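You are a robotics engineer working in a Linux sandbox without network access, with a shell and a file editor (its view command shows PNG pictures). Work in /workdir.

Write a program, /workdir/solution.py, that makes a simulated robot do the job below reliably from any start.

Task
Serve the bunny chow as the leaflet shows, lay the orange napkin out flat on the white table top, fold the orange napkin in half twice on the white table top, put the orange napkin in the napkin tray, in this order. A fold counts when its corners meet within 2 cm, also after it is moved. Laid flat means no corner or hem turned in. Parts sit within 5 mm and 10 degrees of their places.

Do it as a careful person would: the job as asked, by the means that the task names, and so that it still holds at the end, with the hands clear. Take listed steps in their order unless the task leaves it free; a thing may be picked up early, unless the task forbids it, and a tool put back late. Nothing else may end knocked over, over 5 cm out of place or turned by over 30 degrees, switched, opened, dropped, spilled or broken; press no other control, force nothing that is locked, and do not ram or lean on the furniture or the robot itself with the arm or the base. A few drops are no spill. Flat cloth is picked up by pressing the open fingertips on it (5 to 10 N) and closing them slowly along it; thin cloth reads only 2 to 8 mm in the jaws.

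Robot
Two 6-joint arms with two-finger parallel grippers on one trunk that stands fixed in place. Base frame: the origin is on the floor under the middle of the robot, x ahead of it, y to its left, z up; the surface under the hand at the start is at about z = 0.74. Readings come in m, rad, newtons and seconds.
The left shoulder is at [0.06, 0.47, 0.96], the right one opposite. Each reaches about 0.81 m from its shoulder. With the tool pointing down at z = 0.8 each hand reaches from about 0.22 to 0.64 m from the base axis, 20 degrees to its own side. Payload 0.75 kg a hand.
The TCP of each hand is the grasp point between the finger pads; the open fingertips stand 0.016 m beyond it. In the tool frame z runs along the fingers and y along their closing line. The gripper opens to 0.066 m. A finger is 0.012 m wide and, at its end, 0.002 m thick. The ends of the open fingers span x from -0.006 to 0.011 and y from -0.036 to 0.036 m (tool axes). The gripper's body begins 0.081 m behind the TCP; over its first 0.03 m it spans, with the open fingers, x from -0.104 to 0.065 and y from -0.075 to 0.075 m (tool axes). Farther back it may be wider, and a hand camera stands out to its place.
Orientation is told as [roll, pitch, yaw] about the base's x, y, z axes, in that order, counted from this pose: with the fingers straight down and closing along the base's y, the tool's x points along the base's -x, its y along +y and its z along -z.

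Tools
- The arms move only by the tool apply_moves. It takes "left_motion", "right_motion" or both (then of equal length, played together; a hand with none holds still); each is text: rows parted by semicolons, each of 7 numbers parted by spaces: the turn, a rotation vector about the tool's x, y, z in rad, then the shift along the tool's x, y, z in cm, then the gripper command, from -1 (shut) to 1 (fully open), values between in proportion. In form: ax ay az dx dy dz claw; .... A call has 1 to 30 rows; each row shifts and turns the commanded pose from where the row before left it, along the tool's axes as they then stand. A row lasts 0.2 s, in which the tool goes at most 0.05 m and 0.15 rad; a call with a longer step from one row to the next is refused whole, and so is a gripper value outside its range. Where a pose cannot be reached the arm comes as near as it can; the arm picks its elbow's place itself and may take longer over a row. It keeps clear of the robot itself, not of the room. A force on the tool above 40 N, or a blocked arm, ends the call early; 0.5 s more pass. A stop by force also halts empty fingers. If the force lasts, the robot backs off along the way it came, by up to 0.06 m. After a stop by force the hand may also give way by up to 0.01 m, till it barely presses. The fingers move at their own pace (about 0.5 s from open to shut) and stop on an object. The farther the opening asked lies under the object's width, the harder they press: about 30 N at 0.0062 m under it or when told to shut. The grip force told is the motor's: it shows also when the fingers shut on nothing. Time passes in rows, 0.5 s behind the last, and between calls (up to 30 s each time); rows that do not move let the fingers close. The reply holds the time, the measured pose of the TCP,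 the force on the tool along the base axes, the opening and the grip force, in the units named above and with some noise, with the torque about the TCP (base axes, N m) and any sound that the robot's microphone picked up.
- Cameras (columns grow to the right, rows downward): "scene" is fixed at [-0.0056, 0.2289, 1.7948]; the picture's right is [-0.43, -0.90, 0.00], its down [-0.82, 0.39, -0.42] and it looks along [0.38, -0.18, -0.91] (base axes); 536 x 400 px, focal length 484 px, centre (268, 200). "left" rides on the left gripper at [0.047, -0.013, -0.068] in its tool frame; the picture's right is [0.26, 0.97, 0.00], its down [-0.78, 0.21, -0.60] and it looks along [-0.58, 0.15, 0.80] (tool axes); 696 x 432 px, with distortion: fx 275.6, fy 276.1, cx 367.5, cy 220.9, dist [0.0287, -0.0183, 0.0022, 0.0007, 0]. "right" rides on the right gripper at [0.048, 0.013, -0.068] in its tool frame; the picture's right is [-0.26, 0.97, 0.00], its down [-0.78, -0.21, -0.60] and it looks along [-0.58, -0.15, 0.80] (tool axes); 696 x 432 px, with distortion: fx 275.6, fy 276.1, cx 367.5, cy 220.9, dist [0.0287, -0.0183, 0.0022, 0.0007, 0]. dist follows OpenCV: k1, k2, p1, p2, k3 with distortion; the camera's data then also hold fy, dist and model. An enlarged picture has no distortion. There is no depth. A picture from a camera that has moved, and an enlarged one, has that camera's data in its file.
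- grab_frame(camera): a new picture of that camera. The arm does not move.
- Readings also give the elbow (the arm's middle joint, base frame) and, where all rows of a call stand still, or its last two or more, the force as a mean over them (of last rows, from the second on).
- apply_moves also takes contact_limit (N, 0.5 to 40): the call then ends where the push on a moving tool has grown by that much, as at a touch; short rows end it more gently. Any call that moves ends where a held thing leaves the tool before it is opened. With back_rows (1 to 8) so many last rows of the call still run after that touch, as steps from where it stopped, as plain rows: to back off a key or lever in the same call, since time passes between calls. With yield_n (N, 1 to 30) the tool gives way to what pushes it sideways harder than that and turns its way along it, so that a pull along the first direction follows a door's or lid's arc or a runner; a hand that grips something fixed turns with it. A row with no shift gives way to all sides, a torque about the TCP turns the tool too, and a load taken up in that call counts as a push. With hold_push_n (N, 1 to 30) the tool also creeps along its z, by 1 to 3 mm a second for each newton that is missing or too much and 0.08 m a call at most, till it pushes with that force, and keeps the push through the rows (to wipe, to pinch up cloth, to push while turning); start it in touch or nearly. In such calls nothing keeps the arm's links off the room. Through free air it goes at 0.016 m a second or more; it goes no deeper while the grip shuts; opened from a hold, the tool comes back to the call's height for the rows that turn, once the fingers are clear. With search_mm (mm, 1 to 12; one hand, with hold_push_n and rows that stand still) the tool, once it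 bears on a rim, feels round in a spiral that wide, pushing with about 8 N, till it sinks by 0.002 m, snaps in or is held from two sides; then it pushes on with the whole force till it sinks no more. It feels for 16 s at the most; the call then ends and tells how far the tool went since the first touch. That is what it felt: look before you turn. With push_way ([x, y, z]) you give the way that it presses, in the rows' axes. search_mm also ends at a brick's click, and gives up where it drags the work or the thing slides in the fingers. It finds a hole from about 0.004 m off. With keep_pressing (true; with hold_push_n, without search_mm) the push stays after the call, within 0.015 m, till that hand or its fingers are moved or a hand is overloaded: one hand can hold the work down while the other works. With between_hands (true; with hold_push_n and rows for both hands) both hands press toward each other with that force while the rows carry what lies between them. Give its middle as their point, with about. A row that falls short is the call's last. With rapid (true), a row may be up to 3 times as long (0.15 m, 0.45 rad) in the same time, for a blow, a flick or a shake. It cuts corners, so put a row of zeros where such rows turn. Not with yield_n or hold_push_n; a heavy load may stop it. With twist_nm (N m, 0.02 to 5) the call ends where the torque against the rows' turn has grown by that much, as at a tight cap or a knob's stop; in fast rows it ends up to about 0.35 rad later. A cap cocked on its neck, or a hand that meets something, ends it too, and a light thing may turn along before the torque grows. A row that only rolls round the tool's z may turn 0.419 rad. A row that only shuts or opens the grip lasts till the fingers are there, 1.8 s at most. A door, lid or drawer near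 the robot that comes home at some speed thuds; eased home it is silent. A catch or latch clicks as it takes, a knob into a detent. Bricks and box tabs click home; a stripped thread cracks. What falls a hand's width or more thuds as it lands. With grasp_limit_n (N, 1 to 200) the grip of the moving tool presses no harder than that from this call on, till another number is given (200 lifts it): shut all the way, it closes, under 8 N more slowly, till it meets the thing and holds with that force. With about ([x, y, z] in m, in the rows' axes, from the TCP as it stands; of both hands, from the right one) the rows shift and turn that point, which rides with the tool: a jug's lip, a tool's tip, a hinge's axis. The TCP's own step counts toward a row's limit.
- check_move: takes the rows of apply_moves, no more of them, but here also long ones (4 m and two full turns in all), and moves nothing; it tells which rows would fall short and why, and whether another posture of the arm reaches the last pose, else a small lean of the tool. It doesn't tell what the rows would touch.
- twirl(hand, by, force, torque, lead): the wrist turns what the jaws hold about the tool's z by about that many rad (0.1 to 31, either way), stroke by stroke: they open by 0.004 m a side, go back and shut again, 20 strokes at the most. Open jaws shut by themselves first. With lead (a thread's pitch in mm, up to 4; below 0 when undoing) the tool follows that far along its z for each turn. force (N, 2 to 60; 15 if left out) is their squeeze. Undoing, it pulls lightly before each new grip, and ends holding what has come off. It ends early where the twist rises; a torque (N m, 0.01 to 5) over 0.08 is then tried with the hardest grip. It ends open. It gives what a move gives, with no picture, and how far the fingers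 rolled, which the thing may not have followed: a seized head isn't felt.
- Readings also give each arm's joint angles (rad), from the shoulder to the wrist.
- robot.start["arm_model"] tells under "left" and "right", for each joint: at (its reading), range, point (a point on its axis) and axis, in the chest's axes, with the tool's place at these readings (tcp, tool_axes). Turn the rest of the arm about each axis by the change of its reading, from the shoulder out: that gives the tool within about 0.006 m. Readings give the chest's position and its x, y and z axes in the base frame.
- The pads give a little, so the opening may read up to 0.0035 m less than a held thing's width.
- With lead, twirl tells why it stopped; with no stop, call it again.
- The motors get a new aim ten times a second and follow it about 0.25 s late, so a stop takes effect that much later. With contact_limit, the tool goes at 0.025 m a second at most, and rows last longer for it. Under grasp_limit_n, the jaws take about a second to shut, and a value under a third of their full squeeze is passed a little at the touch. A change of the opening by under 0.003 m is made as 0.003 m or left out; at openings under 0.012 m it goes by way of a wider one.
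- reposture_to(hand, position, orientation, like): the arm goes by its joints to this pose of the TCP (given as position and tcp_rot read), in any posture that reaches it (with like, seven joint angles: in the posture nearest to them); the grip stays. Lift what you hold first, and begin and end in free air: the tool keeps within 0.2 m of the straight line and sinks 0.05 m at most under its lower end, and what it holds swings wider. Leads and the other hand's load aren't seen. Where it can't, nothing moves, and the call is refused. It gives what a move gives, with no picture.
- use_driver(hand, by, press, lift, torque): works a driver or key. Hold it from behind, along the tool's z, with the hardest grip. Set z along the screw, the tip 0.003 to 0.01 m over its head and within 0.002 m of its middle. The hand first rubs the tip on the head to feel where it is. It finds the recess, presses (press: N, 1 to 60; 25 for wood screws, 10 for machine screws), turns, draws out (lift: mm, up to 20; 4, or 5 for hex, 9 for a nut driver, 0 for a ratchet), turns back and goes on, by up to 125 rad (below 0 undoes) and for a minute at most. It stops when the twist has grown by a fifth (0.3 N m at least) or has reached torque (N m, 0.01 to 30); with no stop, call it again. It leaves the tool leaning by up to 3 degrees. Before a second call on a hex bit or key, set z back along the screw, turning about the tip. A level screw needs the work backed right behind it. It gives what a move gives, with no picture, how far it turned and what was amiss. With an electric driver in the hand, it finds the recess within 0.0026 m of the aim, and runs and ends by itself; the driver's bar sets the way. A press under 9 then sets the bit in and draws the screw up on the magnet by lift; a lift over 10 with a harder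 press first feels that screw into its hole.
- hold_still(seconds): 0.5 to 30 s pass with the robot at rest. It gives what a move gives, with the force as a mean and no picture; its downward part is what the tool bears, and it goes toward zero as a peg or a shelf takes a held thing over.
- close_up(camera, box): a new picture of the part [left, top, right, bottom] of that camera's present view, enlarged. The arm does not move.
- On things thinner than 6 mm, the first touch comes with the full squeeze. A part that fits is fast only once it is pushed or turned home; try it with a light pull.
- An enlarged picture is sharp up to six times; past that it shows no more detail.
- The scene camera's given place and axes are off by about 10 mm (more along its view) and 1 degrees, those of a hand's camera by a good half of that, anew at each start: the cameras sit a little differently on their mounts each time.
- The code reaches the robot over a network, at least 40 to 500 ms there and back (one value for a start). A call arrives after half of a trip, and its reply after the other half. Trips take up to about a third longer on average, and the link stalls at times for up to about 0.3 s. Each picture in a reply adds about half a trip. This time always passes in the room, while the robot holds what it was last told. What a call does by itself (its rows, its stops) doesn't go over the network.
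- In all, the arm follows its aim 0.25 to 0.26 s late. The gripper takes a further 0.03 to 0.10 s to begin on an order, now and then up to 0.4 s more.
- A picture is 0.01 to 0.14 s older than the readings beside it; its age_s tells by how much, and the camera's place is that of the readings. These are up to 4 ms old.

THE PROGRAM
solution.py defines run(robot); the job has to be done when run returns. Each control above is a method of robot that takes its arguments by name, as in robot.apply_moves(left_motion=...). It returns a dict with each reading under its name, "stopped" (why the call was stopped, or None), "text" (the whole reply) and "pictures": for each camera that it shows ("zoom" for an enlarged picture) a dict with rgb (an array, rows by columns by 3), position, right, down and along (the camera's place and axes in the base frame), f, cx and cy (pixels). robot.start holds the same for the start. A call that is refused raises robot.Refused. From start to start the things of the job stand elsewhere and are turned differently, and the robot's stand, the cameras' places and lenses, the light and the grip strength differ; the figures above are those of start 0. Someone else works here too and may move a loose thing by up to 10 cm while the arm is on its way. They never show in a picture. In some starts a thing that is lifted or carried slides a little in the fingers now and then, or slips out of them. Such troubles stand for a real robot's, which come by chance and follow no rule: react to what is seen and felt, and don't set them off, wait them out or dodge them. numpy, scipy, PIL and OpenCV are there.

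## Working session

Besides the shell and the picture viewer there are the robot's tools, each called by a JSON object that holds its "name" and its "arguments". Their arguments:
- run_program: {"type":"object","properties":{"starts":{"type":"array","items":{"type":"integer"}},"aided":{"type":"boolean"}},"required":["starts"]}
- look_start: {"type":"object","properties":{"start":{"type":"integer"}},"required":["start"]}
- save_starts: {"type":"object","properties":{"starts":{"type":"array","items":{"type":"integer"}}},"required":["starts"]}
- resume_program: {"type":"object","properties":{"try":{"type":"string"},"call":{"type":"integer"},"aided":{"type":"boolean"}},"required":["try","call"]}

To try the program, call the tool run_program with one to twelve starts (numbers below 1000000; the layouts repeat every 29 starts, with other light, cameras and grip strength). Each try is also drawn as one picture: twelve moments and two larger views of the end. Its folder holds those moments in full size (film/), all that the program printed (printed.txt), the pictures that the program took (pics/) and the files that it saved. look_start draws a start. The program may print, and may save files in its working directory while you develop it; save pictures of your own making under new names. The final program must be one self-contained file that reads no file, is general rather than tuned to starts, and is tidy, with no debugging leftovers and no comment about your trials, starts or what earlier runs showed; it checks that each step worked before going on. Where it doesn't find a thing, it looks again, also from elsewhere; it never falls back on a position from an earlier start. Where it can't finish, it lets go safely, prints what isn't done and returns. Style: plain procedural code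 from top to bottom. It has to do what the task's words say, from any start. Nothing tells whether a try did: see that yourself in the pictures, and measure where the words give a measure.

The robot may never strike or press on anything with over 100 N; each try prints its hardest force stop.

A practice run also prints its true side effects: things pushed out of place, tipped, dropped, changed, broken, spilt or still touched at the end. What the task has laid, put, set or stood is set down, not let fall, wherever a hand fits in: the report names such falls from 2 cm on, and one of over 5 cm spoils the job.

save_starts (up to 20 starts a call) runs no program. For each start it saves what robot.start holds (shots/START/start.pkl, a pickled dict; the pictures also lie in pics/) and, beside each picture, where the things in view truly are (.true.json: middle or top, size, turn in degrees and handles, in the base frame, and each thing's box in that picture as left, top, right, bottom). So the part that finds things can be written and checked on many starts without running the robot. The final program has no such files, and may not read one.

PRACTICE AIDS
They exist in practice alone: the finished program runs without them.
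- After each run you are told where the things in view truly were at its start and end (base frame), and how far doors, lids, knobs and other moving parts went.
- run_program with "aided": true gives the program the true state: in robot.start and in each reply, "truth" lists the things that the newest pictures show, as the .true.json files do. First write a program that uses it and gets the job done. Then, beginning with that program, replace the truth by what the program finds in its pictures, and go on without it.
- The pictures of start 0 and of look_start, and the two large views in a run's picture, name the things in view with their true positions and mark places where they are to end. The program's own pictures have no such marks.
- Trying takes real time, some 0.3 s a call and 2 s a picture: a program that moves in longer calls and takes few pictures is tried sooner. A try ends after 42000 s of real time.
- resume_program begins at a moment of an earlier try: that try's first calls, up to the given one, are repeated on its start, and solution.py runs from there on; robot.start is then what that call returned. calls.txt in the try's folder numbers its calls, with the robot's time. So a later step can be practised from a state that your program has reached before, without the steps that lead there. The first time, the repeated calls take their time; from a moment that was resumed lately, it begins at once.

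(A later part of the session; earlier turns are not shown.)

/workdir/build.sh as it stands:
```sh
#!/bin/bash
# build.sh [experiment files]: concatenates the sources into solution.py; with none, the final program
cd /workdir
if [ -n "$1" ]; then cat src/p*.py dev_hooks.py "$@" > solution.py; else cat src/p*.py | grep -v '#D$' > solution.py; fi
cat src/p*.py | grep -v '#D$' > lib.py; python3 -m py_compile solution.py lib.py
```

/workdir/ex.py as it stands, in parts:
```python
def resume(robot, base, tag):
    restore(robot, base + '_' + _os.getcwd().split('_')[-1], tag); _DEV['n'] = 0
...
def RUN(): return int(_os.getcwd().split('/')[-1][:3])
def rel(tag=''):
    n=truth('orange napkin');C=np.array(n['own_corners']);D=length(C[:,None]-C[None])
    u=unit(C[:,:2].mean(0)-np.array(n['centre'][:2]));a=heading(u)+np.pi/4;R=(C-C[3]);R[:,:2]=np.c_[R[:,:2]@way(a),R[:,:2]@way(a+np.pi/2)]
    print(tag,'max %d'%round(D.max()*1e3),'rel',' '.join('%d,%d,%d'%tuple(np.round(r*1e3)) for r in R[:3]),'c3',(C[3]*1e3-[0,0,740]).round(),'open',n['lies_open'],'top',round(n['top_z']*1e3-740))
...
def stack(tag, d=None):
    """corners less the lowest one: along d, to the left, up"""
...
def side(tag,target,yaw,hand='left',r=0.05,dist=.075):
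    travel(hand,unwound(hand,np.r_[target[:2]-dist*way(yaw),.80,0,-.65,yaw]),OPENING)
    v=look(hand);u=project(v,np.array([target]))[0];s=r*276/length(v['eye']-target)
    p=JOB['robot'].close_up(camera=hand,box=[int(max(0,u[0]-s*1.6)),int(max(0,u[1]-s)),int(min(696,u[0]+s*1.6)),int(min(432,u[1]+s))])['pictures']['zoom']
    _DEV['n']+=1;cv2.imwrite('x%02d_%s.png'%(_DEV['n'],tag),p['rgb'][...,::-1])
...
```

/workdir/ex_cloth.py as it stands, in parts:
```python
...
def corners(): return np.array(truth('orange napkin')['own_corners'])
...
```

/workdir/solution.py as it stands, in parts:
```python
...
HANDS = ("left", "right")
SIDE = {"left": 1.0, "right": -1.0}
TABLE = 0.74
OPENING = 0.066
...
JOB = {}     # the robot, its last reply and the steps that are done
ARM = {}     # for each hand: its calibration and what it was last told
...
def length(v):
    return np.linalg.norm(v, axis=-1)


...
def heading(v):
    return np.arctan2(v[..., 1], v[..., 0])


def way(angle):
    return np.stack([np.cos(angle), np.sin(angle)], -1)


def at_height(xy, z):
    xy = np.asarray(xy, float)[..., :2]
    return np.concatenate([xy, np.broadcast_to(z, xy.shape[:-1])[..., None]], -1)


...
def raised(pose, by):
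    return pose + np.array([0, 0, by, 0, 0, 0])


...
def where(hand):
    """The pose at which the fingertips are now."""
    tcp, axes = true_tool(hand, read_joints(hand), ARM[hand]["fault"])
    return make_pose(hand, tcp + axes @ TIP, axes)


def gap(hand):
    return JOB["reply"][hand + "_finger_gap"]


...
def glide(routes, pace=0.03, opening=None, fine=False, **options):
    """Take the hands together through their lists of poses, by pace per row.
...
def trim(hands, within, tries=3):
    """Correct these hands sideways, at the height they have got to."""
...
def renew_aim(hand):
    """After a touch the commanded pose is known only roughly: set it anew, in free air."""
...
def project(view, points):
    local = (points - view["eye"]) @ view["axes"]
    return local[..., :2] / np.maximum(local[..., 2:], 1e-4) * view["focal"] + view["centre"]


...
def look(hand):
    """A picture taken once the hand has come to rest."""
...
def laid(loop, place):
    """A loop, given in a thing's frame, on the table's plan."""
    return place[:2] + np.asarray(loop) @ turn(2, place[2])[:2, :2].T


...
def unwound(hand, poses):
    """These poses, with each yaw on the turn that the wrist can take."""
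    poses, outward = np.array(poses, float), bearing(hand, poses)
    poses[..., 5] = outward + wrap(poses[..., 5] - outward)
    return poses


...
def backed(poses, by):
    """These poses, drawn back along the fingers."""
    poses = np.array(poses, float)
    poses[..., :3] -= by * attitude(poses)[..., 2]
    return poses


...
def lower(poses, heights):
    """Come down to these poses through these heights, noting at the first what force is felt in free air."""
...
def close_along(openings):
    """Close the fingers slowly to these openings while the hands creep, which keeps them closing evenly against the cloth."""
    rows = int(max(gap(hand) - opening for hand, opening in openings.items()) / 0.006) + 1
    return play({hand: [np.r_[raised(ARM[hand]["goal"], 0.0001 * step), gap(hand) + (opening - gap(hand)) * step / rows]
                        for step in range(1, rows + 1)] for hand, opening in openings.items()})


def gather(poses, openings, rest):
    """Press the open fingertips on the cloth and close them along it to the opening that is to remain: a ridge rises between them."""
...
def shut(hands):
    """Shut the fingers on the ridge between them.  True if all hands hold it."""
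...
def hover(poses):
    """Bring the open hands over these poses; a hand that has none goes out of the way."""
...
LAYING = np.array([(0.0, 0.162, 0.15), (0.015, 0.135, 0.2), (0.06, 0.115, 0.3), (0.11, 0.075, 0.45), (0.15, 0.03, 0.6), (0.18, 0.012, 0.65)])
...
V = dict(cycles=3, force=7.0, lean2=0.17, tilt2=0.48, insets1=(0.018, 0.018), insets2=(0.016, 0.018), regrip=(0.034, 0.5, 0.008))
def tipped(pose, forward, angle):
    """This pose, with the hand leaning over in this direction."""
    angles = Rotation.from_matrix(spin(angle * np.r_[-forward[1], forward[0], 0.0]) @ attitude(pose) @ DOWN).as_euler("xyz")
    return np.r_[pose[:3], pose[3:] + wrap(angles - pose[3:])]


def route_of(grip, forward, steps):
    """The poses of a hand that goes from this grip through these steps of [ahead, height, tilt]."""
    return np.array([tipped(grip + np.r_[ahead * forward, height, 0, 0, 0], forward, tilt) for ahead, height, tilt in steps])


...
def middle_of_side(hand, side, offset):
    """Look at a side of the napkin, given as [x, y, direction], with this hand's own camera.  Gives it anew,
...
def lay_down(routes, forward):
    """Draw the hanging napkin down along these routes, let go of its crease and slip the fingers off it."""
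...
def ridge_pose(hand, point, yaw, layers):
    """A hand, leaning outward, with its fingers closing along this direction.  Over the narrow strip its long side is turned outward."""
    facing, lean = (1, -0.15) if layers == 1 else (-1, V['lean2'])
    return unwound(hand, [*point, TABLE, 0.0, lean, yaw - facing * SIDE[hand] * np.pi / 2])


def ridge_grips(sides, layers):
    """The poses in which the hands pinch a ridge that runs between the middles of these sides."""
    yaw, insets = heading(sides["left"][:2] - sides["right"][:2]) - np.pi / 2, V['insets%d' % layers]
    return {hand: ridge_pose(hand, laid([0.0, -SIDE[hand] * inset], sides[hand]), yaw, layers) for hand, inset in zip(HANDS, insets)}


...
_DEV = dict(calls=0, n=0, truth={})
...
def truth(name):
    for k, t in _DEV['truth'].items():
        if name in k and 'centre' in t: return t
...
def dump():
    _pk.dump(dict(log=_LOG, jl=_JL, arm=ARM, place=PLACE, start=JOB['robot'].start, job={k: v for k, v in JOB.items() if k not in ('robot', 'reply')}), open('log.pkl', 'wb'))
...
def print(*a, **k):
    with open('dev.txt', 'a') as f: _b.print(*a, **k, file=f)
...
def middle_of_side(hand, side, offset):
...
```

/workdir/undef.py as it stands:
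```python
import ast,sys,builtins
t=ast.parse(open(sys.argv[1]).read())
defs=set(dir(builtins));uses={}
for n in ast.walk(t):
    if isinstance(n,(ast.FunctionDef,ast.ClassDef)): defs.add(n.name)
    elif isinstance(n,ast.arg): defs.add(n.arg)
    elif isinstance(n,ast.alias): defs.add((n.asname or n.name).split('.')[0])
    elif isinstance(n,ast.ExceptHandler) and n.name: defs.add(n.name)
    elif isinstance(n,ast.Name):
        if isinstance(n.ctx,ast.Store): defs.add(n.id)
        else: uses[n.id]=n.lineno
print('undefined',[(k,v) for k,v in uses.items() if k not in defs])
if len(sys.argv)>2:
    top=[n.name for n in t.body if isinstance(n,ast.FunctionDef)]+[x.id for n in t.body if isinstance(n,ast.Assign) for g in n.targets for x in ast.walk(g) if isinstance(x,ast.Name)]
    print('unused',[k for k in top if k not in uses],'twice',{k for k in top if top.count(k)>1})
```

```bash
cd /workdir && cat src/p4_room.py src/p6_board.py; grep -n "^def \|^[A-Z_]* = " src/p2_sight.py src/p3_survey.py src/p5_serve.py | cut -c1-150
```

```text
# ---------------------------------------------------------------- keeping clear

# The hand's body as boxes of (x from, x to, half y, back from, back to), counted from the fingertips.
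HAND_BOXES = ((-0.04, 0.028, 0.078, 0.088, 0.122), (0.028, 0.062, 0.024, 0.085, 0.11),
              (-0.12, -0.04, 0.027, 0.11, 0.155), (-0.043, 0.025, 0.04, 0.13, 0.21))
DECK_FRONT, DECK_TOP = 0.165, 0.89


def hand_points(opening):
    """Points on the hand's surface in the tool's axes, the fingers' ends left out."""
    points = [(x, sign * (opening / 2 + y), -back) for back in (0.008, 0.018, 0.03, 0.045, 0.06, 0.075)
              for x in (-0.005 - 0.4 * back, 0.0, 0.005 + 0.26 * back)
              for y in (0.09 * back, 0.002 + min(0.42 * back, 0.028)) for sign in (-1, 1)]
    for low, high, half, *backs in HAND_BOXES:
        points += [(x, y, -back) for x in np.linspace(low, high, 3) for y in np.linspace(-half, half, 2 + int(half / 0.015))
                   for back in backs]
    return np.array(points)


def clearance(poses, points, skip=()):
    """For each pose, how near these points of the hand come to anything."""
    points = poses[..., None, :3] + points @ np.swapaxes(attitude(poses), -1, -2)
    gaps = [points[..., 2] - TABLE + 0.012, np.maximum(points[..., 0] - DECK_FRONT + 0.01, points[..., 2] - DECK_TOP)]
    gaps += [np.maximum(*distance_to(name, points)) for name in PLACE if name in SIZE and name not in skip]
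    if "leaflet" in PLACE:
        aside = np.abs(own_frame(PLACE["leaflet"], points)[..., 1]) - LEAFLET_HALF
        gaps.append(np.max([0.9 * before_leaflet(points), aside, points[..., 2] - TABLE - LEAFLET_HEIGHT], 0) - 0.004)
    return np.min(gaps, 0).min(-1)


def unwound(hand, poses):
    """These poses, with each yaw on the turn that the wrist can take."""
    poses, outward = np.array(poses, float), bearing(hand, poses)
    poses[..., 5] = outward + wrap(poses[..., 5] - outward)
    return poses


def strain(hand, poses):
    """0 where the arm is at ease, rising to 1 near its limits and to 100 beyond them."""
    q = joints_for(hand, poses)
    room = np.minimum(q - JOINT_LOW, JOINT_HIGH - q).min(-1)
    return np.where(reachable(hand, poses), np.maximum(np.clip(1 - room / 0.2, 0, 1), np.clip(2 - q[..., 2] / 0.4, 0, 1)), 100.0)


def backed(poses, by):
    """These poses, drawn back along the fingers."""
    poses = np.array(poses, float)
    poses[..., :3] -= by * attitude(poses)[..., 2]
    return poses


def combinations(*choices):
    return np.stack(np.meshgrid(*choices, indexing="ij"), -1).reshape(-1, len(choices))


def travel(hand, goal, opening=None, load=None, skip=(), pace=0.03):
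    """Go to a pose over whatever lies between; load holds points of what the hand carries."""
    start = ARM[hand]["goal"]
    points = np.vstack([hand_points(OPENING if load is None else gap(hand)), [[0, 0, 0]] if load is None else load])
    best = (-1.0, None)
    for height, pull in combinations(max(start[2], goal[2]) + np.arange(0, 0.15, 0.015), [0.0, 0.1]):
        first, last = np.r_[start[:2], height, start[3:]], np.r_[goal[:2], height, goal[3:]]
        middle = (first + last) / 2
        middle[0] = max(middle[0] - pull, min(middle[0], 0.32))
        room = clearance(np.vstack([np.linspace(first, middle, 12)[1:], np.linspace(middle, last, 12)[:-1]]), points, skip).min()
        if room > best[0] + 0.003:
            best = (room, [first, middle, last, goal] if pull else [first, last, goal])
        if room > 0.028:
            break
    return glide({hand: best[1]}, pace, opening)


def park(hand):
    if length(ARM[hand]["goal"] - rest_pose(hand)) > 0.01:
        travel(hand, rest_pose(hand))


def view_pose(hand, target, distance, yaw=None):
    """A clear pose from which the hand's camera looks down on this point as steeply as it can."""
    target = at_height(target, TABLE)
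    yaw = bearing(hand, target) / 2 if yaw is None else yaw
    angles = combinations([-0.3, 0.0, 0.3], np.arange(-0.7, 0.55, 0.1), yaw + np.arange(-1.2, 1.3, 0.3))
    poses = unwound(hand, aim_camera(hand, target, distance, angles))
    eyes, _ = camera_at(hand, poses[:, :3], attitude(poses), ARM[hand]["fault"])
    cost = (length(unit(eyes - target)[:, :2]) * 3 + np.abs(angles[:, 0]) + np.abs(angles[:, 2] - yaw) * 0.4 + strain(hand, poses)
            + 50 * (clearance(poses, hand_points(OPENING)) < 0.035) + 50 * (poses[:, 2] < TABLE + 0.09))
    return poses[cost.argmin()]


def nearer_hand(point):
    return "left" if point[1] > 0.05 else "right"


def look_at(hand, target, distance, **carrying):
    park(other(hand))
    travel(hand, view_pose(hand, target, distance), **(carrying or {"opening": OPENING}))
    return look(hand)


# ---------------------------------------------------------------- touching down

def push_felt(hand):
    return JOB["reply"][hand + "_wrist_force"][2] - ARM[hand]["idle"]


def lower(poses, heights):
    """Come down to these poses through these heights, noting at the first what force is felt in free air."""
    for step, height in enumerate(heights):
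        creep({hand: raised(pose, height) for hand, pose in poses.items()}, pace=0.012)
        if not step:
            for hand in poses:
                ARM[hand]["idle"] = JOB["reply"][hand + "_wrist_force"][2]


def press(hands, force, deepest=0.004):
    """Lean the shoulders on until the hands push down with this force, or have sunk that far below their goals."""
    for _ in range(8):
        weak = [hand for hand in hands if push_felt(hand) < force - 1 and where(hand)[2] > ARM[hand]["goal"][2] - deepest]
        if not weak:
            return
        for hand in weak:
            ARM[hand]["lead"][1] += np.clip((force - push_felt(hand)) / 700, 0.002, 0.012)
        play({hand: [np.r_[ARM[hand]["goal"], ARM[hand]["opening"]]] * 2 for hand in weak})


# ---------------------------------------------------------------- making room for the napkin

NAPKIN = 0.298


def napkin_spot():
    """The middle of the place where the napkin is to be spread: before the leaflet, beside the tray."""
    farthest = PLACE["leaflet"][0] if "leaflet" in PLACE else JOB["edge"] + 0.41
    x = min(max(JOB["edge"] + 0.185, 0.42), farthest - 0.185)
    return np.array([max(x, 0.365), min(0.03, outline("tray")[:, 1].min() - 0.19)])


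def see_board():
    """Measure the board, looking farther around where it has been moved."""
    hand = nearer_hand(PLACE["board"])
    for distance, reach in ((0.3, 0.04), (0.36, 0.14)):
        view = look_at(hand, PLACE["board"], distance)
        if measure(view, "board", 0.0) or measure(view, "board", reach):
            return True
    return False


def push_poses(hand, sign):
    """Leaning poses with both fingertips at the side of the board from which it is pushed to the left (1) or right (-1)."""
    yaw = PLACE["board"][2]
    push = sign * np.pi / 2 + wrap(yaw - sign * np.pi / 2, np.pi / 2)
    touch = PLACE["board"][:2] - SIZE["board"][int(abs(np.cos(push - yaw)) < 0.7)] * way(push)
    return unwound(hand, [[*touch, TABLE + 0.007, 0.0, -lean * np.cos(flip), push + flip]
                          for lean in np.arange(0.2, 1.05, 0.1) for flip in (0.0, np.pi)])


def slide_board(target):
    """Push the board, with what is on it, sideways to this point.  True once it is seen there."""
    for _ in range(8):
        if not see_board():
            return False
        ahead, aside = np.clip(target[:2] - PLACE["board"][:2], -0.06, 0.06)
        print('   slide', PLACE['board'], target)  #D
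        if abs(aside) < 0.012:
            return True
        sign, plans = np.sign(aside), []
        before = np.array([0, -0.014 * sign, 0, 0, 0, 0])
        after = np.array([np.clip(ahead, -0.2 * abs(aside), 0.2 * abs(aside)), aside, 0, 0, 0, 0])
        for hand in HANDS:
            poses = push_poses(hand, sign)
            cost = (awkwardness(hand, poses, np.full(len(poses), OPENING), ["board", "heap"]) + np.abs(poses[:, 4])
                    + strain(hand, poses + before) + strain(hand, poses + after))
            plans.append((cost.min(), hand, cost.argmin()))
        cost, hand, choice = min(plans)
        if cost > 100:
            return False
        planned = push_poses(hand, sign)[choice]
        print('   push', hand, planned, cost)  #D
        park(other(hand))
        travel(hand, raised(planned + before, 0.06), OPENING)
        measure(look(hand), "board", 0.14)
        pose = push_poses(hand, sign)[choice]
        if length(pose[:2] - planned[:2]) < 0.015:
            lower({hand: pose + before}, [0.03, 0.012, 0.0])
            creep({hand: pose + after}, pace=0.005)
            creep({hand: raised(pose + after + before, 0.008)})
            glide({hand: raised(pose + after + before, 0.07)}, pace=0.012, fine=True)
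            renew_aim(hand)
            settle("board", PLACE["board"] + after[:3])
    return False


def make_room():
    """Push the board to the right until the napkin has room beside it."""
    excess = outline("board")[:, 1].max() - (JOB["spot"][1] - 0.195)
    return excess < 0.012 or slide_board(PLACE["board"][:2] - [0, excess])
src/p2_sight.py:5:def camera_axes(picture):
src/p2_sight.py:10:def camera_at(hand, tcp, axes, fault):
src/p2_sight.py:16:def project(view, points):
src/p2_sight.py:21:def sample(image, pixels, outside=np.nan):
src/p2_sight.py:26:def finger_points(opening, sign, back):
src/p2_sight.py:33:def place_view(view):
src/p2_sight.py:51:def table_colour(rgb, cast):
src/p2_sight.py:64:def make_view(hand, picture):
src/p2_sight.py:83:def look(hand):
src/p2_sight.py:95:def shown(view, points):
src/p2_sight.py:100:def between(value, low, high, soft):
src/p2_sight.py:104:def likeness(view, stuff):
src/p2_sight.py:130:def grid(low, high, step):
src/p2_sight.py:135:def from_above(views, images, points):
src/p2_sight.py:147:def rounded(half_x, half_y, radius, centre=(0.0, 0.0)):
src/p2_sight.py:155:def circle(radius, centre=(0.0, 0.0)):
src/p2_sight.py:159:def edge_points(loop, contrast, step):
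src/p2_sight.py:171:def as_seen(eye, points, z=0.0):
src/p2_sight.py:176:def silhouette(eye, *rings):
src/p2_sight.py:182:def depth_in(loop, points):
src/p2_sight.py:188:BOARD_TOP = 0.016
src/p2_sight.py:189:SPOON_SLOT = np.array([(-0.0177, -0.063), (0.0515, -0.063), (0.0515, -0.0726), (0.097, -0.0726),
src/p2_sight.py:192:SEATS = {"loaf": (-0.064, 0.0, 0.009), "plug": (-0.064, 0.0, 0.06), "chutney": (0.076, 0.05, 0.009),
src/p2_sight.py:194:DISHES = ("chutney", "carrot", "raita")
src/p2_sight.py:196:SIZE = {"board": (0.112, 0.083, 0.01, BOARD_TOP), "tray": (0.1025, 0.1025, 0.012, 0.028),
src/p2_sight.py:200:FOOTPRINT = {name: rounded(*size[:3]) for name, size in SIZE.items()}
src/p2_sight.py:201:PERIOD = {"board": np.pi, "tray": np.pi / 2, "loaf": np.pi, "plug": np.pi, "spoon": 2 * np.pi}
src/p2_sight.py:202:CAVITY = rounded(0.022, 0.03, 0.0001)
src/p2_sight.py:203:HANDLE = np.array([(-0.0555, -1.0), (-0.02, -1.0), (0.018, -0.8), (0.018, 0.8), (-0.02, 1.0), (-0.0555, 1.0)])
src/p2_sight.py:204:BOWL = circle(1.0) * [0.0205, 0.015]
src/p2_sight.py:206:BODIES = {"board": [[(FOOTPRINT["board"], 0.0), (FOOTPRINT["board"], BOARD_TOP)]],
src/p2_sight.py:214:ANY_WAY = (np.nan,) * 3
src/p2_sight.py:215:FILLING = {"chutney": (-2.5, 3, 0), "carrot": (-1, 5, 0), "raita": (2, -4, 6)}
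src/p2_sight.py:218:def edges_of(name, eye, bread=ANY_WAY):
src/p2_sight.py:243:def find_edges(view, tone, points, directions, contrasts, reach):
src/p2_sight.py:263:def fit_shape(view, shape, origin, axes, spread, reaches=(8, 4, 2, 2), free=None):
src/p2_sight.py:290:def fit_thing(view, name, origin, axes, spread, **options):
src/p2_sight.py:295:def lying_at(place):
src/p2_sight.py:299:def laid(loop, place):
src/p2_sight.py:304:def outline(name):
src/p2_sight.py:308:def place_of(fit):
src/p2_sight.py:313:PATCH = {"board": ("dark wood", BOARD_TOP, [FOOTPRINT["board"]], "table", 0.025),
src/p2_sight.py:323:def spot(views, name, low, high, level=0.0, avoid=()):
src/p2_sight.py:348:def without(view, bodies):
src/p2_sight.py:360:def body_of(name):
src/p2_sight.py:365:def measure(view, name, reach, held=(), tilt=0.008):
src/p2_sight.py:384:def on_board():
src/p2_sight.py:388:def settle(name, place):
src/p2_sight.py:397:def own_frame(place, points):
src/p2_sight.py:401:def distance_to(name, points):
src/p2_sight.py:413:def before_leaflet(points):
src/p2_sight.py:417:def behind_leaflet(eye, points):
src/p2_sight.py:425:def find_leaflet(views):
src/p3_survey.py:5:FAULT_SPREAD = np.r_[0.02, 0.012, 0.012, 0.05, 0.04, 0.06, 0.008, 0.008, 0.008, [0.012] * 3, [0.01] * 3]
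src/p3_survey.py:6:LOOSE = np.array([0.03, 0.03, 0.02, 0.1, 0.1, 0.15])
src/p3_survey.py:9:def finger_edges():
src/p3_survey.py:19:def sighting(view, name, fit, floor):
src/p3_survey.py:26:def sight_fingers(hand, views):
src/p3_survey.py:42:def calibrate(sightings):
src/p3_survey.py:75:def sight_things(view):
src/p3_survey.py:89:def aim_camera(hand, target, distance, angles):
src/p3_survey.py:99:def calibration_poses(hand, name, count):
src/p3_survey.py:113:def overview_poses(hand, shift):
src/p3_survey.py:119:def overview(hands, shift):
src/p3_survey.py:128:def find_board_and_tray(views):
src/p3_survey.py:139:def survey(shift):
src/p5_serve.py:5:def largest_piece(mask, points):
src/p5_serve.py:14:def find_cloth(views, low, high, step=0.003):
src/p5_serve.py:24:def find_table_edge(views):
src/p5_serve.py:31:def find_things(views):
src/p5_serve.py:51:def look_for(name):
src/p5_serve.py:71:GRIP = {"loaf": 9, "plug": 6, "chutney": 20, "carrot": 20, "raita": 20, "spoon": 20}
src/p5_serve.py:72:BREAD = ("loaf", "plug")
src/p5_serve.py:73:HOVER = 0.05
src/p5_serve.py:76:def seat_of(name):
src/p5_serve.py:83:def grasps_of(name):
src/p5_serve.py:97:def wide_enough(width):
src/p5_serve.py:101:def holding_poses(hand, grasps, places, level):
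src/p5_serve.py:107:def awkwardness(hand, poses, openings, skip):
src/p5_serve.py:118:def seat_choices(name):
src/p5_serve.py:124:def seat_costs(hand, name, grasps):
src/p5_serve.py:134:def lean_costs(hand, grasps):
src/p5_serve.py:138:def pick_choices(hand, name):
src/p5_serve.py:148:def plan_part(name):
src/p5_serve.py:158:def plan_relay(name):
src/p5_serve.py:183:def plan_step(name):
src/p5_serve.py:197:def draw_out_board():
src/p5_serve.py:224:def let_go(hand, width):
src/p5_serve.py:242:def pick_up(name, hand, grasp):
src/p5_serve.py:276:def pose_for(hand, hold, place, level, roll=0.0):
src/p5_serve.py:283:def see_held(view, name, hold, width):
src/p5_serve.py:297:def held_body(view, name, hold):
src/p5_serve.py:302:def load_of(name, hold):
src/p5_serve.py:308:def has_lost(hand, name, grasp):
src/p5_serve.py:320:def wiggle(hand):
src/p5_serve.py:328:def see_board_past(hand, name, hold):
src/p5_serve.py:339:def aim_at_seat(name, hand, grasp, hold):
src/p5_serve.py:365:def went_in(name, hand, grasp, hold, pose):
src/p5_serve.py:384:def put_in_seat(name, hand, grasp, hold):
src/p5_serve.py:403:def put_aside(name, hand, grasp, hold, place):
src/p5_serve.py:413:def misfit(hand, name):
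src/p5_serve.py:435:def serve(name):
```

```bash
cd /workdir && cat src/p5_serve.py
```

```text
# ---------------------------------------------------------------- finding things

def largest_piece(mask, points):
    """The outline of the largest piece that this mask marks on a grid of points; None if it is too small for the napkin."""
    mask = cv2.morphologyEx(mask.astype(np.uint8), cv2.MORPH_OPEN, np.ones((3, 3), np.uint8))
    loop = max(cv2.findContours(mask, cv2.RETR_EXTERNAL, cv2.CHAIN_APPROX_NONE)[0], key=cv2.contourArea, default=None)
    if loop is None or cv2.contourArea(loop) * length(points[1, 0] - points[0, 0]) ** 2 < 0.007:
        return None
    return points[loop[:, 0, 1], loop[:, 0, 0], :2]


def find_cloth(views, low, high, step=0.003):
    """The outline of the napkin on the table in this area, or None."""
    points = at_height(grid(low, high, step), TABLE + 0.002)
    mask = np.nan_to_num(from_above(views, [likeness(view, "cloth") for view in views], points)) > 0.5
    for name in PLACE:
        if name in PATCH:
            mask &= distance_to(name, points)[0] > 0
    return largest_piece(mask, points)


def find_table_edge(views):
    """Where the table top begins, on the robot's side."""
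    points = at_height(grid((0.1, -0.4), (0.45, 0.4), 0.003), TABLE)
    share = np.nan_to_num(from_above(views, [likeness(view, "table") for view in views], points)).mean(1)
    return points[np.argmax(share > 0.6 * share.max()), 0, 0]


def find_things(views):
    """Find the leaflet, the table's edge, the loose parts and the napkin in pictures of the whole table."""
    if "leaflet" not in PLACE:
        place, score = find_leaflet(views)
        if score > 0.25:
            PLACE["leaflet"] = place
    JOB["edge"] = find_table_edge(views)
    loose = [name for name in SEATS if name not in JOB["done"]]
    for name in loose:
        PLACE.pop(name, None)
        LEVEL.pop(name, None)
    for name in loose:
        place, score = spot(views, name, (0.15, -0.75), (0.75, 0.4), avoid=[thing for thing in PLACE if thing in PATCH])
        if score > 0.5:
            PLACE[name] = place
    JOB["cloth"] = find_cloth(views, (0.15, -0.4), (0.8, 0.7))
    if JOB["cloth"] is not None:
        PLACE["heap"] = np.r_[JOB["cloth"].mean(0), 0.0]


def look_for(name):
    """Search for a part that is not where it was: first around there, then all over the table."""
    if name in PLACE:
        view = look_at(nearer_hand(PLACE[name]), PLACE[name], 0.3)
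        measure(view, "board", 0.0)
        for level in (0.0, BOARD_TOP):
            LEVEL[name] = level
            if measure(view, name, 0.14, tilt=0.1) and (distance_to("board", at_height(PLACE[name], 0.0))[0] < 0) == (level > 0):
                return True
    for shift in (0.03, -0.04):
        for hand in HANDS:
            travel(hand, overview_poses(hand, shift * SIDE[hand])[0])
        find_things(overview(HANDS, shift))
        if name in PLACE and measure(look_at(nearer_hand(PLACE[name]), PLACE[name], 0.22), name, 0.04):
            return True
    return False


# ---------------------------------------------------------------- planning the grasps

GRIP = {"loaf": 9, "plug": 6, "chutney": 20, "carrot": 20, "raita": 20, "spoon": 20}
BREAD = ("loaf", "plug")
HOVER = 0.05


def seat_of(name):
    """Where a part belongs, as [x, y, yaw]; the plug goes by the loaf that it closes."""
    if name == "plug":
        return PLACE["loaf"]
    return np.r_[laid(SEATS[name][:2], PLACE["board"]), PLACE["board"][2]]


def grasps_of(name):
    """Ways to hold a part, as rows of the hand's pose in the part's frame and the width held."""
    pitches, across = np.arange(-0.8, 0.81, 0.1), [-np.pi / 2, np.pi / 2]
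    if name == "loaf":
        return combinations([0], [0], [0.04], [-0.07, 0, 0.07], pitches, across, [0.058])
    if name == "plug":
        return np.vstack([combinations([0], [0], [0.0155], [-0.12, 0, 0.12], pitches, yaws, [width])
                          for yaws, width in ((across, 0.04), ([0, np.pi], 0.056))])
    if name == "spoon":
        return np.vstack([combinations([-0.04, -0.028, -0.015, 0.0], [0], [0.0028 + 0.01 * roll ** 2], [roll], pitches, [0, np.pi], [0.011])
                          for roll in (-0.4, -0.3, -0.15, 0, 0.15, 0.3, 0.4)])
    return combinations([0], [0], [0.017], [0], pitches, np.arange(24) * np.pi / 12, [0.0415])


def wide_enough(width):
    return np.minimum(OPENING, width + np.where(width < 0.02, 0.013, 0.02))


def holding_poses(hand, grasps, places, level):
    xy = places[..., :2] + grasps[..., :1] * way(places[..., 2])
    angles = grasps[..., 3:6] + places[..., 2:] * [0, 0, 1]
    return unwound(hand, np.concatenate([at_height(xy, TABLE + level + grasps[..., 2]), angles], -1))


def awkwardness(hand, poses, openings, skip):
    """The cost of working at these poses: 100 or more where they are out of reach or touch something."""
    cost = np.maximum(strain(hand, poses), strain(hand, backed(poses, HOVER)) / 2) + strain(hand, raised(poses, HOVER)) // 100 * 2
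    cost[cost >= 50] = 200.0
    for opening in np.unique(openings):
        these = (cost < 50) & (openings == opening)
        room = np.minimum(*(clearance(p[these], hand_points(opening), skip) for p in (poses, backed(poses, 0.025))))
        cost[these] += np.clip(1 - room / 0.014, 0, 9) ** 2 * 6 + 100 * (room < 0)
    return cost


def seat_choices(name):
    """Rows of the turns about the vertical, and about the spoon's handle, that a part may have over its seat."""
    turns = np.arange(0, 2 * np.pi, PERIOD.get(name, np.pi / 12))
    return combinations(turns, np.arange(-0.4, 0.41, 0.1) if name == "spoon" else [0.0])


def seat_costs(hand, name, grasps):
    """For each of these grasps and each seat choice, the cost of putting the part in its seat."""
    costs = []
    for yaw, roll in seat_choices(name):
        poses = holding_poses(hand, grasps, seat_of(name) + [0, 0, yaw], SEATS[name][2] + 0.004 * (name == "spoon"))
        poses[:, 3] += roll * np.cos(grasps[:, 5])
        costs.append(awkwardness(hand, poses, grasps[:, 6] + 0.007, (name, "board") + ("loaf",) * (name == "plug")) + 5 * abs(roll))
    return np.array(costs).T


def lean_costs(hand, grasps):
    return 6 * np.abs(grasps[:, 3]) + 2 * np.abs(grasps[:, 4]) + (hand == "left") + (grasps[:, 6] == 0.056)


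def pick_choices(hand, name):
    """The best grasps for a part where it lies, and their costs."""
    grasps, level = grasps_of(name), LEVEL.get(name, 0.0)
    under = ["board"] * (level > 0) + ["loaf"] * (level > 0.03)
    poses = holding_poses(hand, grasps, PLACE[name], level)
    cost = awkwardness(hand, poses, wide_enough(grasps[:, 6]), [name] + under) + lean_costs(hand, grasps)
    best = np.argsort(cost)[:60]
    return grasps[best], cost[best]


def plan_part(name):
    """The cost, hand and grasp of the best way to take a part straight to its seat."""
    plans = []
    for hand in HANDS:
        grasps, cost = pick_choices(hand, name)
        cost = cost + seat_costs(hand, name, grasps).min(1)
        plans.append((cost.min(), hand, grasps[cost.argmin()], None))
    return min(plans, key=lambda plan: plan[0])


def plan_relay(name):
    """The cost, hand, grasp and free place for a part that must be put down and taken anew on its way."""
    steps = np.arange(-0.175, 0.18, 0.025)
    places = PLACE[name] + combinations(steps, steps, np.arange(12) * np.pi / 6)
    points = at_height(places[:, None, :2] + np.linspace(-1, 1, 3)[:, None] * SIZE[name][0] * way(places[:, None, 2]), TABLE)
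    room = [distance_to(thing, points)[0] for thing in PLACE if thing in SIZE and thing != name] + [points[..., 0] - JOB["edge"]]
    if JOB["cloth"] is not None:
        room.append(length(points[..., None, :2] - JOB["cloth"][::4]).min(-1))
    room = np.min(room, axis=(0, 2)) - SIZE[name][1]
    places, onward = places[room > 0.015], []
    for hand in HANDS:
        grasps = grasps_of(name)[grasps_of(name)[:, 5] < np.pi + 0.1]
        cost = seat_costs(hand, name, grasps).min(1) + lean_costs(hand, grasps)
        onward += [cost[i] + 2 * strain(hand, holding_poses(hand, grasps[i], places, 0.0)) for i in np.argsort(cost)[:40]]
    onward = np.min(onward, 0) + 60 * np.maximum(0.05 - room[room > 0.015], 0)
    plans = [(200.0, None, None, None)]
    for hand in HANDS:
        for grasp, cost in list(zip(*pick_choices(hand, name)))[:8]:
            few = np.argsort(onward + strain(hand, holding_poses(hand, grasp, places, 0.0)))[:30]
            poses = holding_poses(hand, grasp, places[few], 0.0)
            cost = cost + onward[few] + awkwardness(hand, poses, np.full(len(few), grasp[6] + 0.01), [name])
            plans.append((cost.min(), hand, grasp, places[few[cost.argmin()]]))
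    return min(plans, key=lambda plan: plan[0])


def plan_step(name):
    """The best next move of a part.  Only where there is no other may the hand come close over the soft heap of cloth."""
    for level in (0.0, -0.035):
        LEVEL["heap"] = level
        cost, hand, grasp, place = plan_part(name)
        if cost > 12:
            cost, hand, grasp, place = min(plan_relay(name), (cost + 2, hand, grasp, place), key=lambda plan: plan[0])
        if cost < 100:
            break
    return cost, hand, grasp, place


# ---------------------------------------------------------------- serving

def draw_out_board():
    """If a seat lies too near the robot's deck, grip the board between two hollows and draw it out a little."""
    start = PLACE["board"]
    for pull in (0.0, 0.015, 0.03, 0.042):
        PLACE["board"] = start + [pull, 0, 0]
        upright = {name: grasps_of(name)[np.abs(grasps_of(name)[:, 3:5]).sum(1) < 0.01] for name in ("loaf", "chutney", "spoon")}
        if all(min(seat_costs(hand, name, grasps[:12]).min() for hand in HANDS) < 1.2 for name, grasps in upright.items()):
            break
    PLACE["board"] = start
    if not pull:
        return
    hand = "right"
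    measure(look_at(hand, start, 0.3), "board", 0.14)
    pairs = np.array([(seat_of(a)[:2], seat_of(b)[:2]) for a in DISHES for b in DISHES if a != b])
    poses = unwound(hand, np.c_[at_height(pairs.mean(1), TABLE + 0.0105), np.zeros((6, 2)), heading(pairs[:, 0] - pairs[:, 1]) + np.pi / 2])
    pose = poses[(awkwardness(hand, poses, np.full(6, 0.056), ["board"]) - poses[:, 0]).argmin()]
    travel(hand, raised(pose, 0.04), 0.056)
    lower({hand: pose}, [0.02, 0.008, 0.0])
    set_opening([hand], 0.0, grasp_limit_n=25)
    set_opening([hand], 0.0)
    print('   board grip', gap(hand), pull)  #D
    creep({hand: pose + [pull, 0, 0, 0, 0, 0]}, pace=0.005)
    let_go(hand, 0.04)
    measure(look_at(hand, start + [pull, 0, 0], 0.3), "board", 0.06)
    print('   board', PLACE['board'] - start)  #D


def let_go(hand, width):
    """Open the fingers and draw back; where they catch in a hollow, ease them out of it first."""
    opening, start = min(OPENING, width + 0.008), where(hand)
    for rise in (0.005, 0.01, 0.015):
        set_opening([hand], opening, 2)
        if gap(hand) < opening - 0.003:
            set_opening([hand], opening, 2)
        if gap(hand) > opening - 0.003:
            break
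        print('   CAUGHT', gap(hand))  #D
        set_opening([hand], 0.0)
        creep({hand: raised(start, rise)})
    else:
        set_opening([hand], opening, 2)
    glide({hand: backed(ARM[hand]["goal"], HOVER + 0.02)}, pace=0.012)
    renew_aim(hand)


def pick_up(name, hand, grasp):
    """Take a part with this grasp.  Gives its origin and axes in the tool's frame, or None."""
    level, above = LEVEL.get(name, 0.0), SIZE[name][3] - grasp[2]
    planned = holding_poses(hand, grasp, PLACE[name], level)
    park(other(hand))
    travel(hand, backed(planned, HOVER + above), OPENING)
    fit = measure(look(hand), name, 0.03, tilt=0.1 if level and name != "plug" else 0.008)
    if not fit:
        look_for(name)
        return None
    pose = holding_poses(hand, grasp, PLACE[name], level)
    if length(pose[:2] - planned[:2]) > 0.015 or abs(pose[5] - planned[5]) > 0.25:
        return None
    if level:
        pose[:2] += fit["axes"][:2, 2] * (grasp[2] + above / 2)
        pose[2] = max(pose[2], TABLE + BOARD_TOP + 0.001)
    glide({hand: backed(pose, above + 0.024)}, pace=0.012, opening=wide_enough(grasp[6]))
    for back in (above + 0.012, above / 4 + 0.003, 0.0):
        creep({hand: backed(pose, back)})
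    trim([hand], 0.002, 2)
    set_opening([hand], 0.0, grasp_limit_n=GRIP[name])
    set_opening([hand], 0.0)
    print('   grip', name, hand, grasp.round(2), gap(hand), JOB['reply'][hand + '_grasp_force'], ((where(hand) - pose) * 1e3).round(1)[:3])  #D
    if not grasp[6] * (0.7 if name in BREAD else 1.0) - 0.004 < gap(hand) < grasp[6] + 0.005:
        let_go(hand, grasp[6])
        return None
    now = where(hand)
    origin, axes = attitude(now).T @ (body_of(name)[1] - now[:3]), attitude(now).T @ fit["axes"]
    origin[1] = -grasp[2] * axes[1, 2]
    LEVEL.pop(name, None)
    glide({hand: raised(pose, 0.035)}, pace=0.012)
    return None if has_lost(hand, name, grasp) else (origin, axes)


def pose_for(hand, hold, place, level, roll=0.0):
    """The hand's pose at which what it holds is at this place."""
    axes, pivot = turn(2, place[2]) @ turn(0, roll), np.array([0, 0, 0.006])
    tool = axes @ hold[1].T
    return make_pose(hand, at_height(place, TABLE + level) + pivot - axes @ pivot - tool @ hold[0], tool)


def see_held(view, name, hold, width):
    """Fit the part between the fingers, which squash the bread.  Gives its origin and axes in the tool's frame."""
    tip, tool = view["tool"]
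    closing = np.abs(hold[1][1])
    squash = 1 - closing ** 2 * (1 - view["gap"] / width) * (name in BREAD)
    fits = [fit_shape(view, lambda eye: edges_of(name, eye / squash) * np.r_[squash, squash, 1, 1, 1],
                      tip + tool @ (hold[0] + shift), tool @ hold[1], np.r_[0.004 - 0.003 * closing, 0.015 + 0.05 * closing],
                      reaches=(16, 10, 6, 4, 3))
            for shift in ([0, 0, 0], [0, 0, 0.007], [0.005, 0, 0], [-0.005, 0, 0])]
    fit = max(fits, key=lambda fit: fit["met"] * (1.15 if fit is fits[0] else 1))
    print('   held', name, fit['met'], round(fit['share'], 2), ((tool.T @ (fit["origin"] - tip) - hold[0]) * 1e3).round(1), np.degrees(spin_of(tool.T @ fit['axes'] @ hold[1].T)).round(1))  #D
    return (tool.T @ (fit["origin"] - tip), tool.T @ fit["axes"]) if fit["share"] > 0.45 and fit["met"] > 20 else hold


def held_body(view, name, hold):
    tip, tool = view["tool"]
    return [(name, tip + tool @ hold[0], tool @ hold[1])]


def load_of(name, hold):
    """What travel() has to know of a held part."""
    points = np.vstack([at_height(loop[::4], z) for rings in BODIES[name] for loop, z in rings])
    return dict(load=hold[0] + points @ hold[1].T, skip=[name], pace=0.025)


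def has_lost(hand, name, grasp):
    """True if the part has left the fingers; it is then thought to lie under them."""
    if gap(hand) > grasp[6] / 2:
        return False
    print('   LOST', name, where(hand))  #D
    PLACE[name] = np.r_[where(hand)[:2], PLACE[name][2]]
    glide({hand: raised(where(hand), 0.03)})
    renew_aim(hand)
    look_for(name)
    return True


def wiggle(hand):
    """Circle the fingertips from the wrist, so that a part that rests on the rim of its seat slips in."""
    pose, steps = ARM[hand]["goal"], np.arange(1, 19)
    arm = attitude(pose)[:, 2] * (WRIST + TIP[2])
    swings = [spin(at_height(size * way(angle), 0.0)) for size, angle in zip(np.interp(steps, [0, 9, 16, 18], [0.012, 0.028, 0.028, 0]), steps * 0.85)]
    play({hand: [np.r_[make_pose(hand, pose[:3] + swing @ arm - arm, swing @ attitude(pose)), 0.0] for swing in swings]})


def see_board_past(hand, name, hold):
    """Measure the board, looking past the part in the hand."""
    for aside in (0.12, -0.12, 0.0):
        view = look_at(hand, PLACE["board"][:2] + [0, aside], 0.28, **load_of(name, hold))
        held = held_body(view, name, hold)
        fit = measure(view, "board", 0.0, held) or measure(view, "board", 0.14, held)
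        if fit:
            return fit
    return None


def aim_at_seat(name, hand, grasp, hold):
    """Carry the held part over its seat and aim it by sight.  Gives the pose in which it
    will sit, its turn there and how it lies in the hand, or None if it is lost on the way."""
    seen = None
    for _ in range(3):
        yaw, roll = seat_choices(name)[seat_costs(hand, name, grasp[None])[0].argmin()]
        planned = pose_for(hand, hold, seat_of(name) + [0, 0, yaw], SEATS[name][2], roll)
        travel(hand, raised(planned, 0.035 if name == "plug" else 0.05), **load_of(name, hold))
        if has_lost(hand, name, grasp):
            return None
        view = look(hand)
        hold = see_held(view, name, hold, grasp[6])
        seen = measure(view, "board", 0.0, held_body(view, name, hold)) or seen
        if name == "plug":
            seen = measure(view, "loaf", 0.0, held_body(view, name, hold)) or seen
        pose = pose_for(hand, hold, seat_of(name) + [0, 0, yaw], SEATS[name][2], roll)
        print('   aim', ((pose - planned) * 1e3).round(1), seen and (seen['met'], round(float(seen['share']), 2))); aim_truth(view, name, hold)  #D
        if not seen:
            seen = see_board_past(hand, name, hold)
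        elif length(pose[:2] - planned[:2]) < 0.015:
            break
    # The fingertips stay above the rim of the seat.
    pose[2] = max(pose[2], TABLE + (SEATS["loaf"][2] + SIZE["loaf"][3] + 0.005 if name == "plug" else BOARD_TOP))
    return pose, yaw, hold


def went_in(name, hand, grasp, hold, pose):
    """Ease the held part into its seat.  False if it is felt or seen to catch on the rim."""
    for height in (0.006, 0.0015):
        creep({hand: raised(pose, height)})
    if name != "plug":
        press([hand], 3.0, 0.007)
        print('   pressed', ((where(hand) - pose) * 1e3).round(1)[:3], round(push_felt(hand), 1), end='')  #D
        wiggle(hand)
    print('   end', ((where(hand) - pose) * 1e3).round(1)[:3], round(push_felt(hand), 1))  #D
    high = where(hand)[2] - pose[2]
    if name == "spoon":
        return creep({hand: raised(where(hand), 0.002)})
    if name in DISHES:
        return high < 0.0035
    origin, axes = see_held(look(hand), name, hold, grasp[6])
    seat_truth(name)  #D
    return high < 0.006 and length(spin_of(axes @ hold[1].T)[:2]) < 0.07


def put_in_seat(name, hand, grasp, hold):
    """Set the held part down in its seat, aiming anew where it catches.  False if it is lost on the way."""
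    for tries_left in (2, 1, 0):
        aim = aim_at_seat(name, hand, grasp, hold)
        if aim is None:
            return False
        pose, yaw, hold = aim
        lower({hand: pose}, [0.028, 0.02, 0.012])
        trim([hand], 0.0007)
        if has_lost(hand, name, grasp):
            return False
        if went_in(name, hand, grasp, hold, pose) or not tries_left:
            break
        glide({hand: raised(pose, 0.03)}, pace=0.012)
    LEVEL[name], PLACE[name] = SEATS[name][2], seat_of(name) + [0, 0, yaw]
    let_go(hand, grasp[6])
    return True


def put_aside(name, hand, grasp, hold, place):
    pose = pose_for(hand, hold, place, 0.0)
    travel(hand, raised(pose, 0.03), **load_of(name, hold))
    if not has_lost(hand, name, grasp):
        lower({hand: pose}, [0.012, 0.002])
        press([hand], 2.0, 0.01)
        PLACE[name] = place
        let_go(hand, grasp[6])


def misfit(hand, name):
    """Look at a part on the board.  Under 1 if it sits well in its seat."""
    set_opening([hand], OPENING)
    for distance in (0.0, 0.2, 0.27):
        view = look_at(hand, seat_of(name), distance) if distance else look(hand)
        base = measure(view, "board", distance / 5)
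        if name == "plug":
            base = measure(view, "loaf", 0.0)
            PLACE[name][:2] = PLACE["loaf"][:2]
        fit = measure(view, name, 0.0, tilt=0.008 if name == "plug" else 0.15)
        if base and fit:
            turned = wrap(PLACE[name][2] - seat_of(name)[2], PERIOD.get(name, 1e-9))
            high = (fit["origin"][2] - base["origin"][2] - SEATS[name][2]) * (name != "plug")
            print('   seen', (own_frame(seat_of(name), PLACE[name]) * 1e3).round(1), 'yaw %.1f high %.1f tilt %.1f share %.2f' % (np.degrees(turned), high * 1e3, np.degrees(np.arccos(fit['axes'][2, 2])), fit['share']), distance)  #D
            aside, lean = length(PLACE[name][:2] - seat_of(name)[:2]), length(fit["axes"][:2, 2])
            if name == "spoon":
                return max(aside / 0.0046, abs(turned) / 0.12, high / 0.006, lean / 0.13)
            return max(aside / 0.0035, abs(turned) / 0.1, high / 0.0028, lean / 0.055)
    look_for(name)
    return 9.0


def serve(name):
    """Bring one part to its seat.  True once it is seen to sit there."""
    puts = 0
    for _ in range(12):
        if name not in PLACE and not look_for(name):
            return False
        part, (cost, hand, grasp, place) = name, plan_step(name)
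        neighbours = [thing for thing in SEATS if thing in PLACE and thing != name and thing not in JOB["done"]]
        if cost > 100 and neighbours:
            part = min(neighbours, key=lambda thing: length(PLACE[thing][:2] - PLACE[name][:2]))
            cost, hand, grasp, place = plan_relay(part)
        if cost > 100:
            return False
        hold = pick_up(part, hand, grasp)
        if hold and place is not None:
            put_aside(part, hand, grasp, hold, place)
        elif hold and put_in_seat(name, hand, grasp, hold):
            puts += 1
            r = misfit(hand, name)
            seat_truth(name)  #D
            if r < (1.0 if puts < 3 else 1.8):
                return True
    return False
```

```bash
cd /workdir && cat > e54.py <<'E'
H=dict(tilt=.8)
def hook_pose(hand, side, inset, height, opening):
    t=H['tilt'];point=laid([0.0,-SIDE[hand]*(inset+opening/2*np.cos(t))],side)
    return tipped(unwound(hand,[*point,TABLE+height+opening/2*np.sin(t),0,0,side[2]]),SIDE[hand]*way(side[2]+np.pi/2),t)
def zoom_at(tag,hand,t,r):
    v=look(hand);u=project(v,np.array([t]))[0];s=r*276/length(v['eye']-t)
    p=JOB['robot'].close_up(camera=hand,box=[int(max(0,u[0]-s*1.3)),int(max(0,u[1]-s)),int(min(696,u[0]+s*1.3)),int(min(432,u[1]+s))])['pictures']['zoom']
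    _DEV['n']+=1;cv2.imwrite('x%02d_%s.png'%(_DEV['n'],tag),p['rgb'][...,::-1])
def side_view(tag,sides):
    h='right';back=ARM[h]['goal'];s=sides[h]
    p=unwound(h,np.r_[laid([0,-.065],s),.795,0,-.55,s[2]+np.pi/2])
    glide({h:[raised(back,.02),raised(p,.05),p]},opening=OPENING)
    zoom_at(tag,h,at_height(s,TABLE+.008),.035)
    glide({h:[raised(p,.05),raised(back,.02),back]})
sidemap=lambda *a:None
def ends(tag):
    n=truth('orange napkin');C=np.array(n['own_corners']);d,lf,P=_DEV['stack'];o=[P[0][1],P[0][0],P[2][0],P[1][0]]
    if tag=='start': _DEV['C0']=C;return
    D=(C-_DEV['C0'])*1e3
    print('  ',tag,'nearL,nearU,farU,farL',' '.join('%d,%d'%(round(-D[i,:2]@d),round(-D[i,:2]@lf)) for i in o),'top',round(n['top_z']*1e3-740))
def trial(sides,span,rest,seq,view=True):
    hover(ridge_grips(sides,2));ends('start')
    sides={h:middle_of_side(h,sides[h],JOB['offsets'][1]) for h in HANDS}
    grips=ridge_grips(sides,2);touch={}
    for hs in ([['left'],['right']] if seq else [HANDS]):
        gather({h:grips[h] for h in hs},dict.fromkeys(hs,span),rest);ends('gathered')
        touch.update({h:where(h) for h in hs})
    glide({h:raised(grips[h],.035) for h in HANDS},pace=.015)
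    for h in HANDS: renew_aim(h)
    ends('free')
    if view:
        glide({h:raised(backed(grips[h],.06),.025) for h in HANDS},pace=.015)
        side_view('fin',sides)
    skim={h:np.r_[touch[h][:2],touch[h][2]+.003,grips[h][3:]] for h in HANDS}
    glide({h:raised(skim[h],.03) for h in HANDS},pace=.015,opening=rest+.008)
    lower(skim,[.016,.006,.001]);trim(HANDS,.0015,2)
    print('   skim',*[((where(h)-touch[h])*1e3).round(1)[:3] for h in HANDS],end='')
    close_along(dict.fromkeys(HANDS,.013));ends('near')
    shut(HANDS);ends('clamped')
    return sides,grips
def lift_test(sides,grips):
    glide({h:raised(grips[h],.04) for h in HANDS},pace=.012);print('   lifted',[gap(h) for h in HANDS],end='');ends('')
def finish(corners,grips):
    span = length(grips["left"][:2] - grips["right"][:2]);routes={}
    hang = np.array([np.clip(JOB["spot"][0] + 0.15, 0.515, 0.53), np.clip(corners[:, 1].mean(), -0.02, JOB["spot"][1])])
    steps = LAYING * [0.88, 0.9, V['tilt2']]
    for hand in HANDS:
        over = ridge_pose(hand, hang + [0.0, SIDE[hand] * span / 2], 0.0, 2)
        routes[hand] = np.vstack([raised(grips[hand], steps[0, 1]), route_of(over, way(np.pi), steps)])
    lay_down(routes, way(np.pi))
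def run(robot):
    resume(robot,'152','turned');corners=JOB['Q']
    try:
        sides = {hand: np.r_[(near + far) / 2, heading(far - near)] for hand, (near, far) in zip(HANDS, corners[[[1, 0], [2, 3]], :2])}
        stack('FOLD 2', -way(sides['left'][2]))
        sides,grips=trial(sides,.06,.036,RUN()%2)
        lift_test(sides,grips);finish(corners,grips);rel('F2')
    finally: dump()
E
./build.sh ex.py e54.py && python3 undef.py solution.py; echo built
```

```text
undefined []
built
```

{"name": "resume_program", "arguments": {"try": "152_start42", "call": 375, "aided": true}}

```text
start 42: the program ran to its end; ended at 719 s after 39 calls; force stops 0; side effects: none; picture: runs/154_start42/film.png
truly, at the start (base frame, m): serving board middle [0.319, -0.219, 0.748], turned -88.0 degrees; curry-filled loaf middle [0.512, -0.316, 0.77], turned -111.0 degrees; bread plug middle [0.318, -0.527, 0.752], turned -5.0 degrees; sambal spoon middle [0.523, -0.102, 0.746], turned -70.0 degrees; carrot sambal dish middle [0.562, -0.445, 0.756], turned 80.0 degrees; chutney dish middle [0.366, -0.397, 0.756], turned -163.0 degrees; raita dish middle [0.291, -0.387, 0.756], turned 123.0 degrees; orange napkin middle [0.392, 0.056, 0.756], its own corners [[0.351, 0.074, 0.74], [0.337, 0.007, 0.755], [0.47, -0.067, 0.741], [0.454, 0.163, 0.743]], 35% lying open; white table top top [0.506, -0.01, 0.74], turned -90.0 degrees; tray top [0.331, 0.303, 0.745], turned -92.0 degrees; napkin tray middle [0.331, 0.303, 0.754], turned -92.0 degrees; leaflet middle [0.692, -0.094, 0.873], turned -95.0 degrees
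truly, at the end (base frame, m): serving board middle [0.319, -0.302, 0.748], turned -87.0 degrees; curry-filled loaf middle [0.316, -0.239, 0.779], turned 93.0 degrees; bread plug middle [0.316, -0.241, 0.812], turned 93.0 degrees; sambal spoon middle [0.267, -0.347, 0.755], turned -86.0 degrees; carrot sambal dish middle [0.369, -0.311, 0.765], turned -10.0 degrees; chutney dish middle [0.373, -0.375, 0.765], turned 138.0 degrees; raita dish middle [0.317, -0.346, 0.765], turned 50.0 degrees; orange napkin middle [0.427, -0.002, 0.743], its own corners [[0.508, -0.07, 0.741], [0.508, -0.051, 0.741], [0.482, -0.074, 0.741], [0.492, -0.083, 0.741]], 28% lying open; white table top top [0.506, -0.01, 0.74], turned -90.0 degrees; tray top [0.331, 0.303, 0.745], turned -92.0 degrees; napkin tray middle [0.331, 0.303, 0.754], turned -92.0 degrees; leaflet middle [0.692, -0.094, 0.873], turned -95.0 degrees
```

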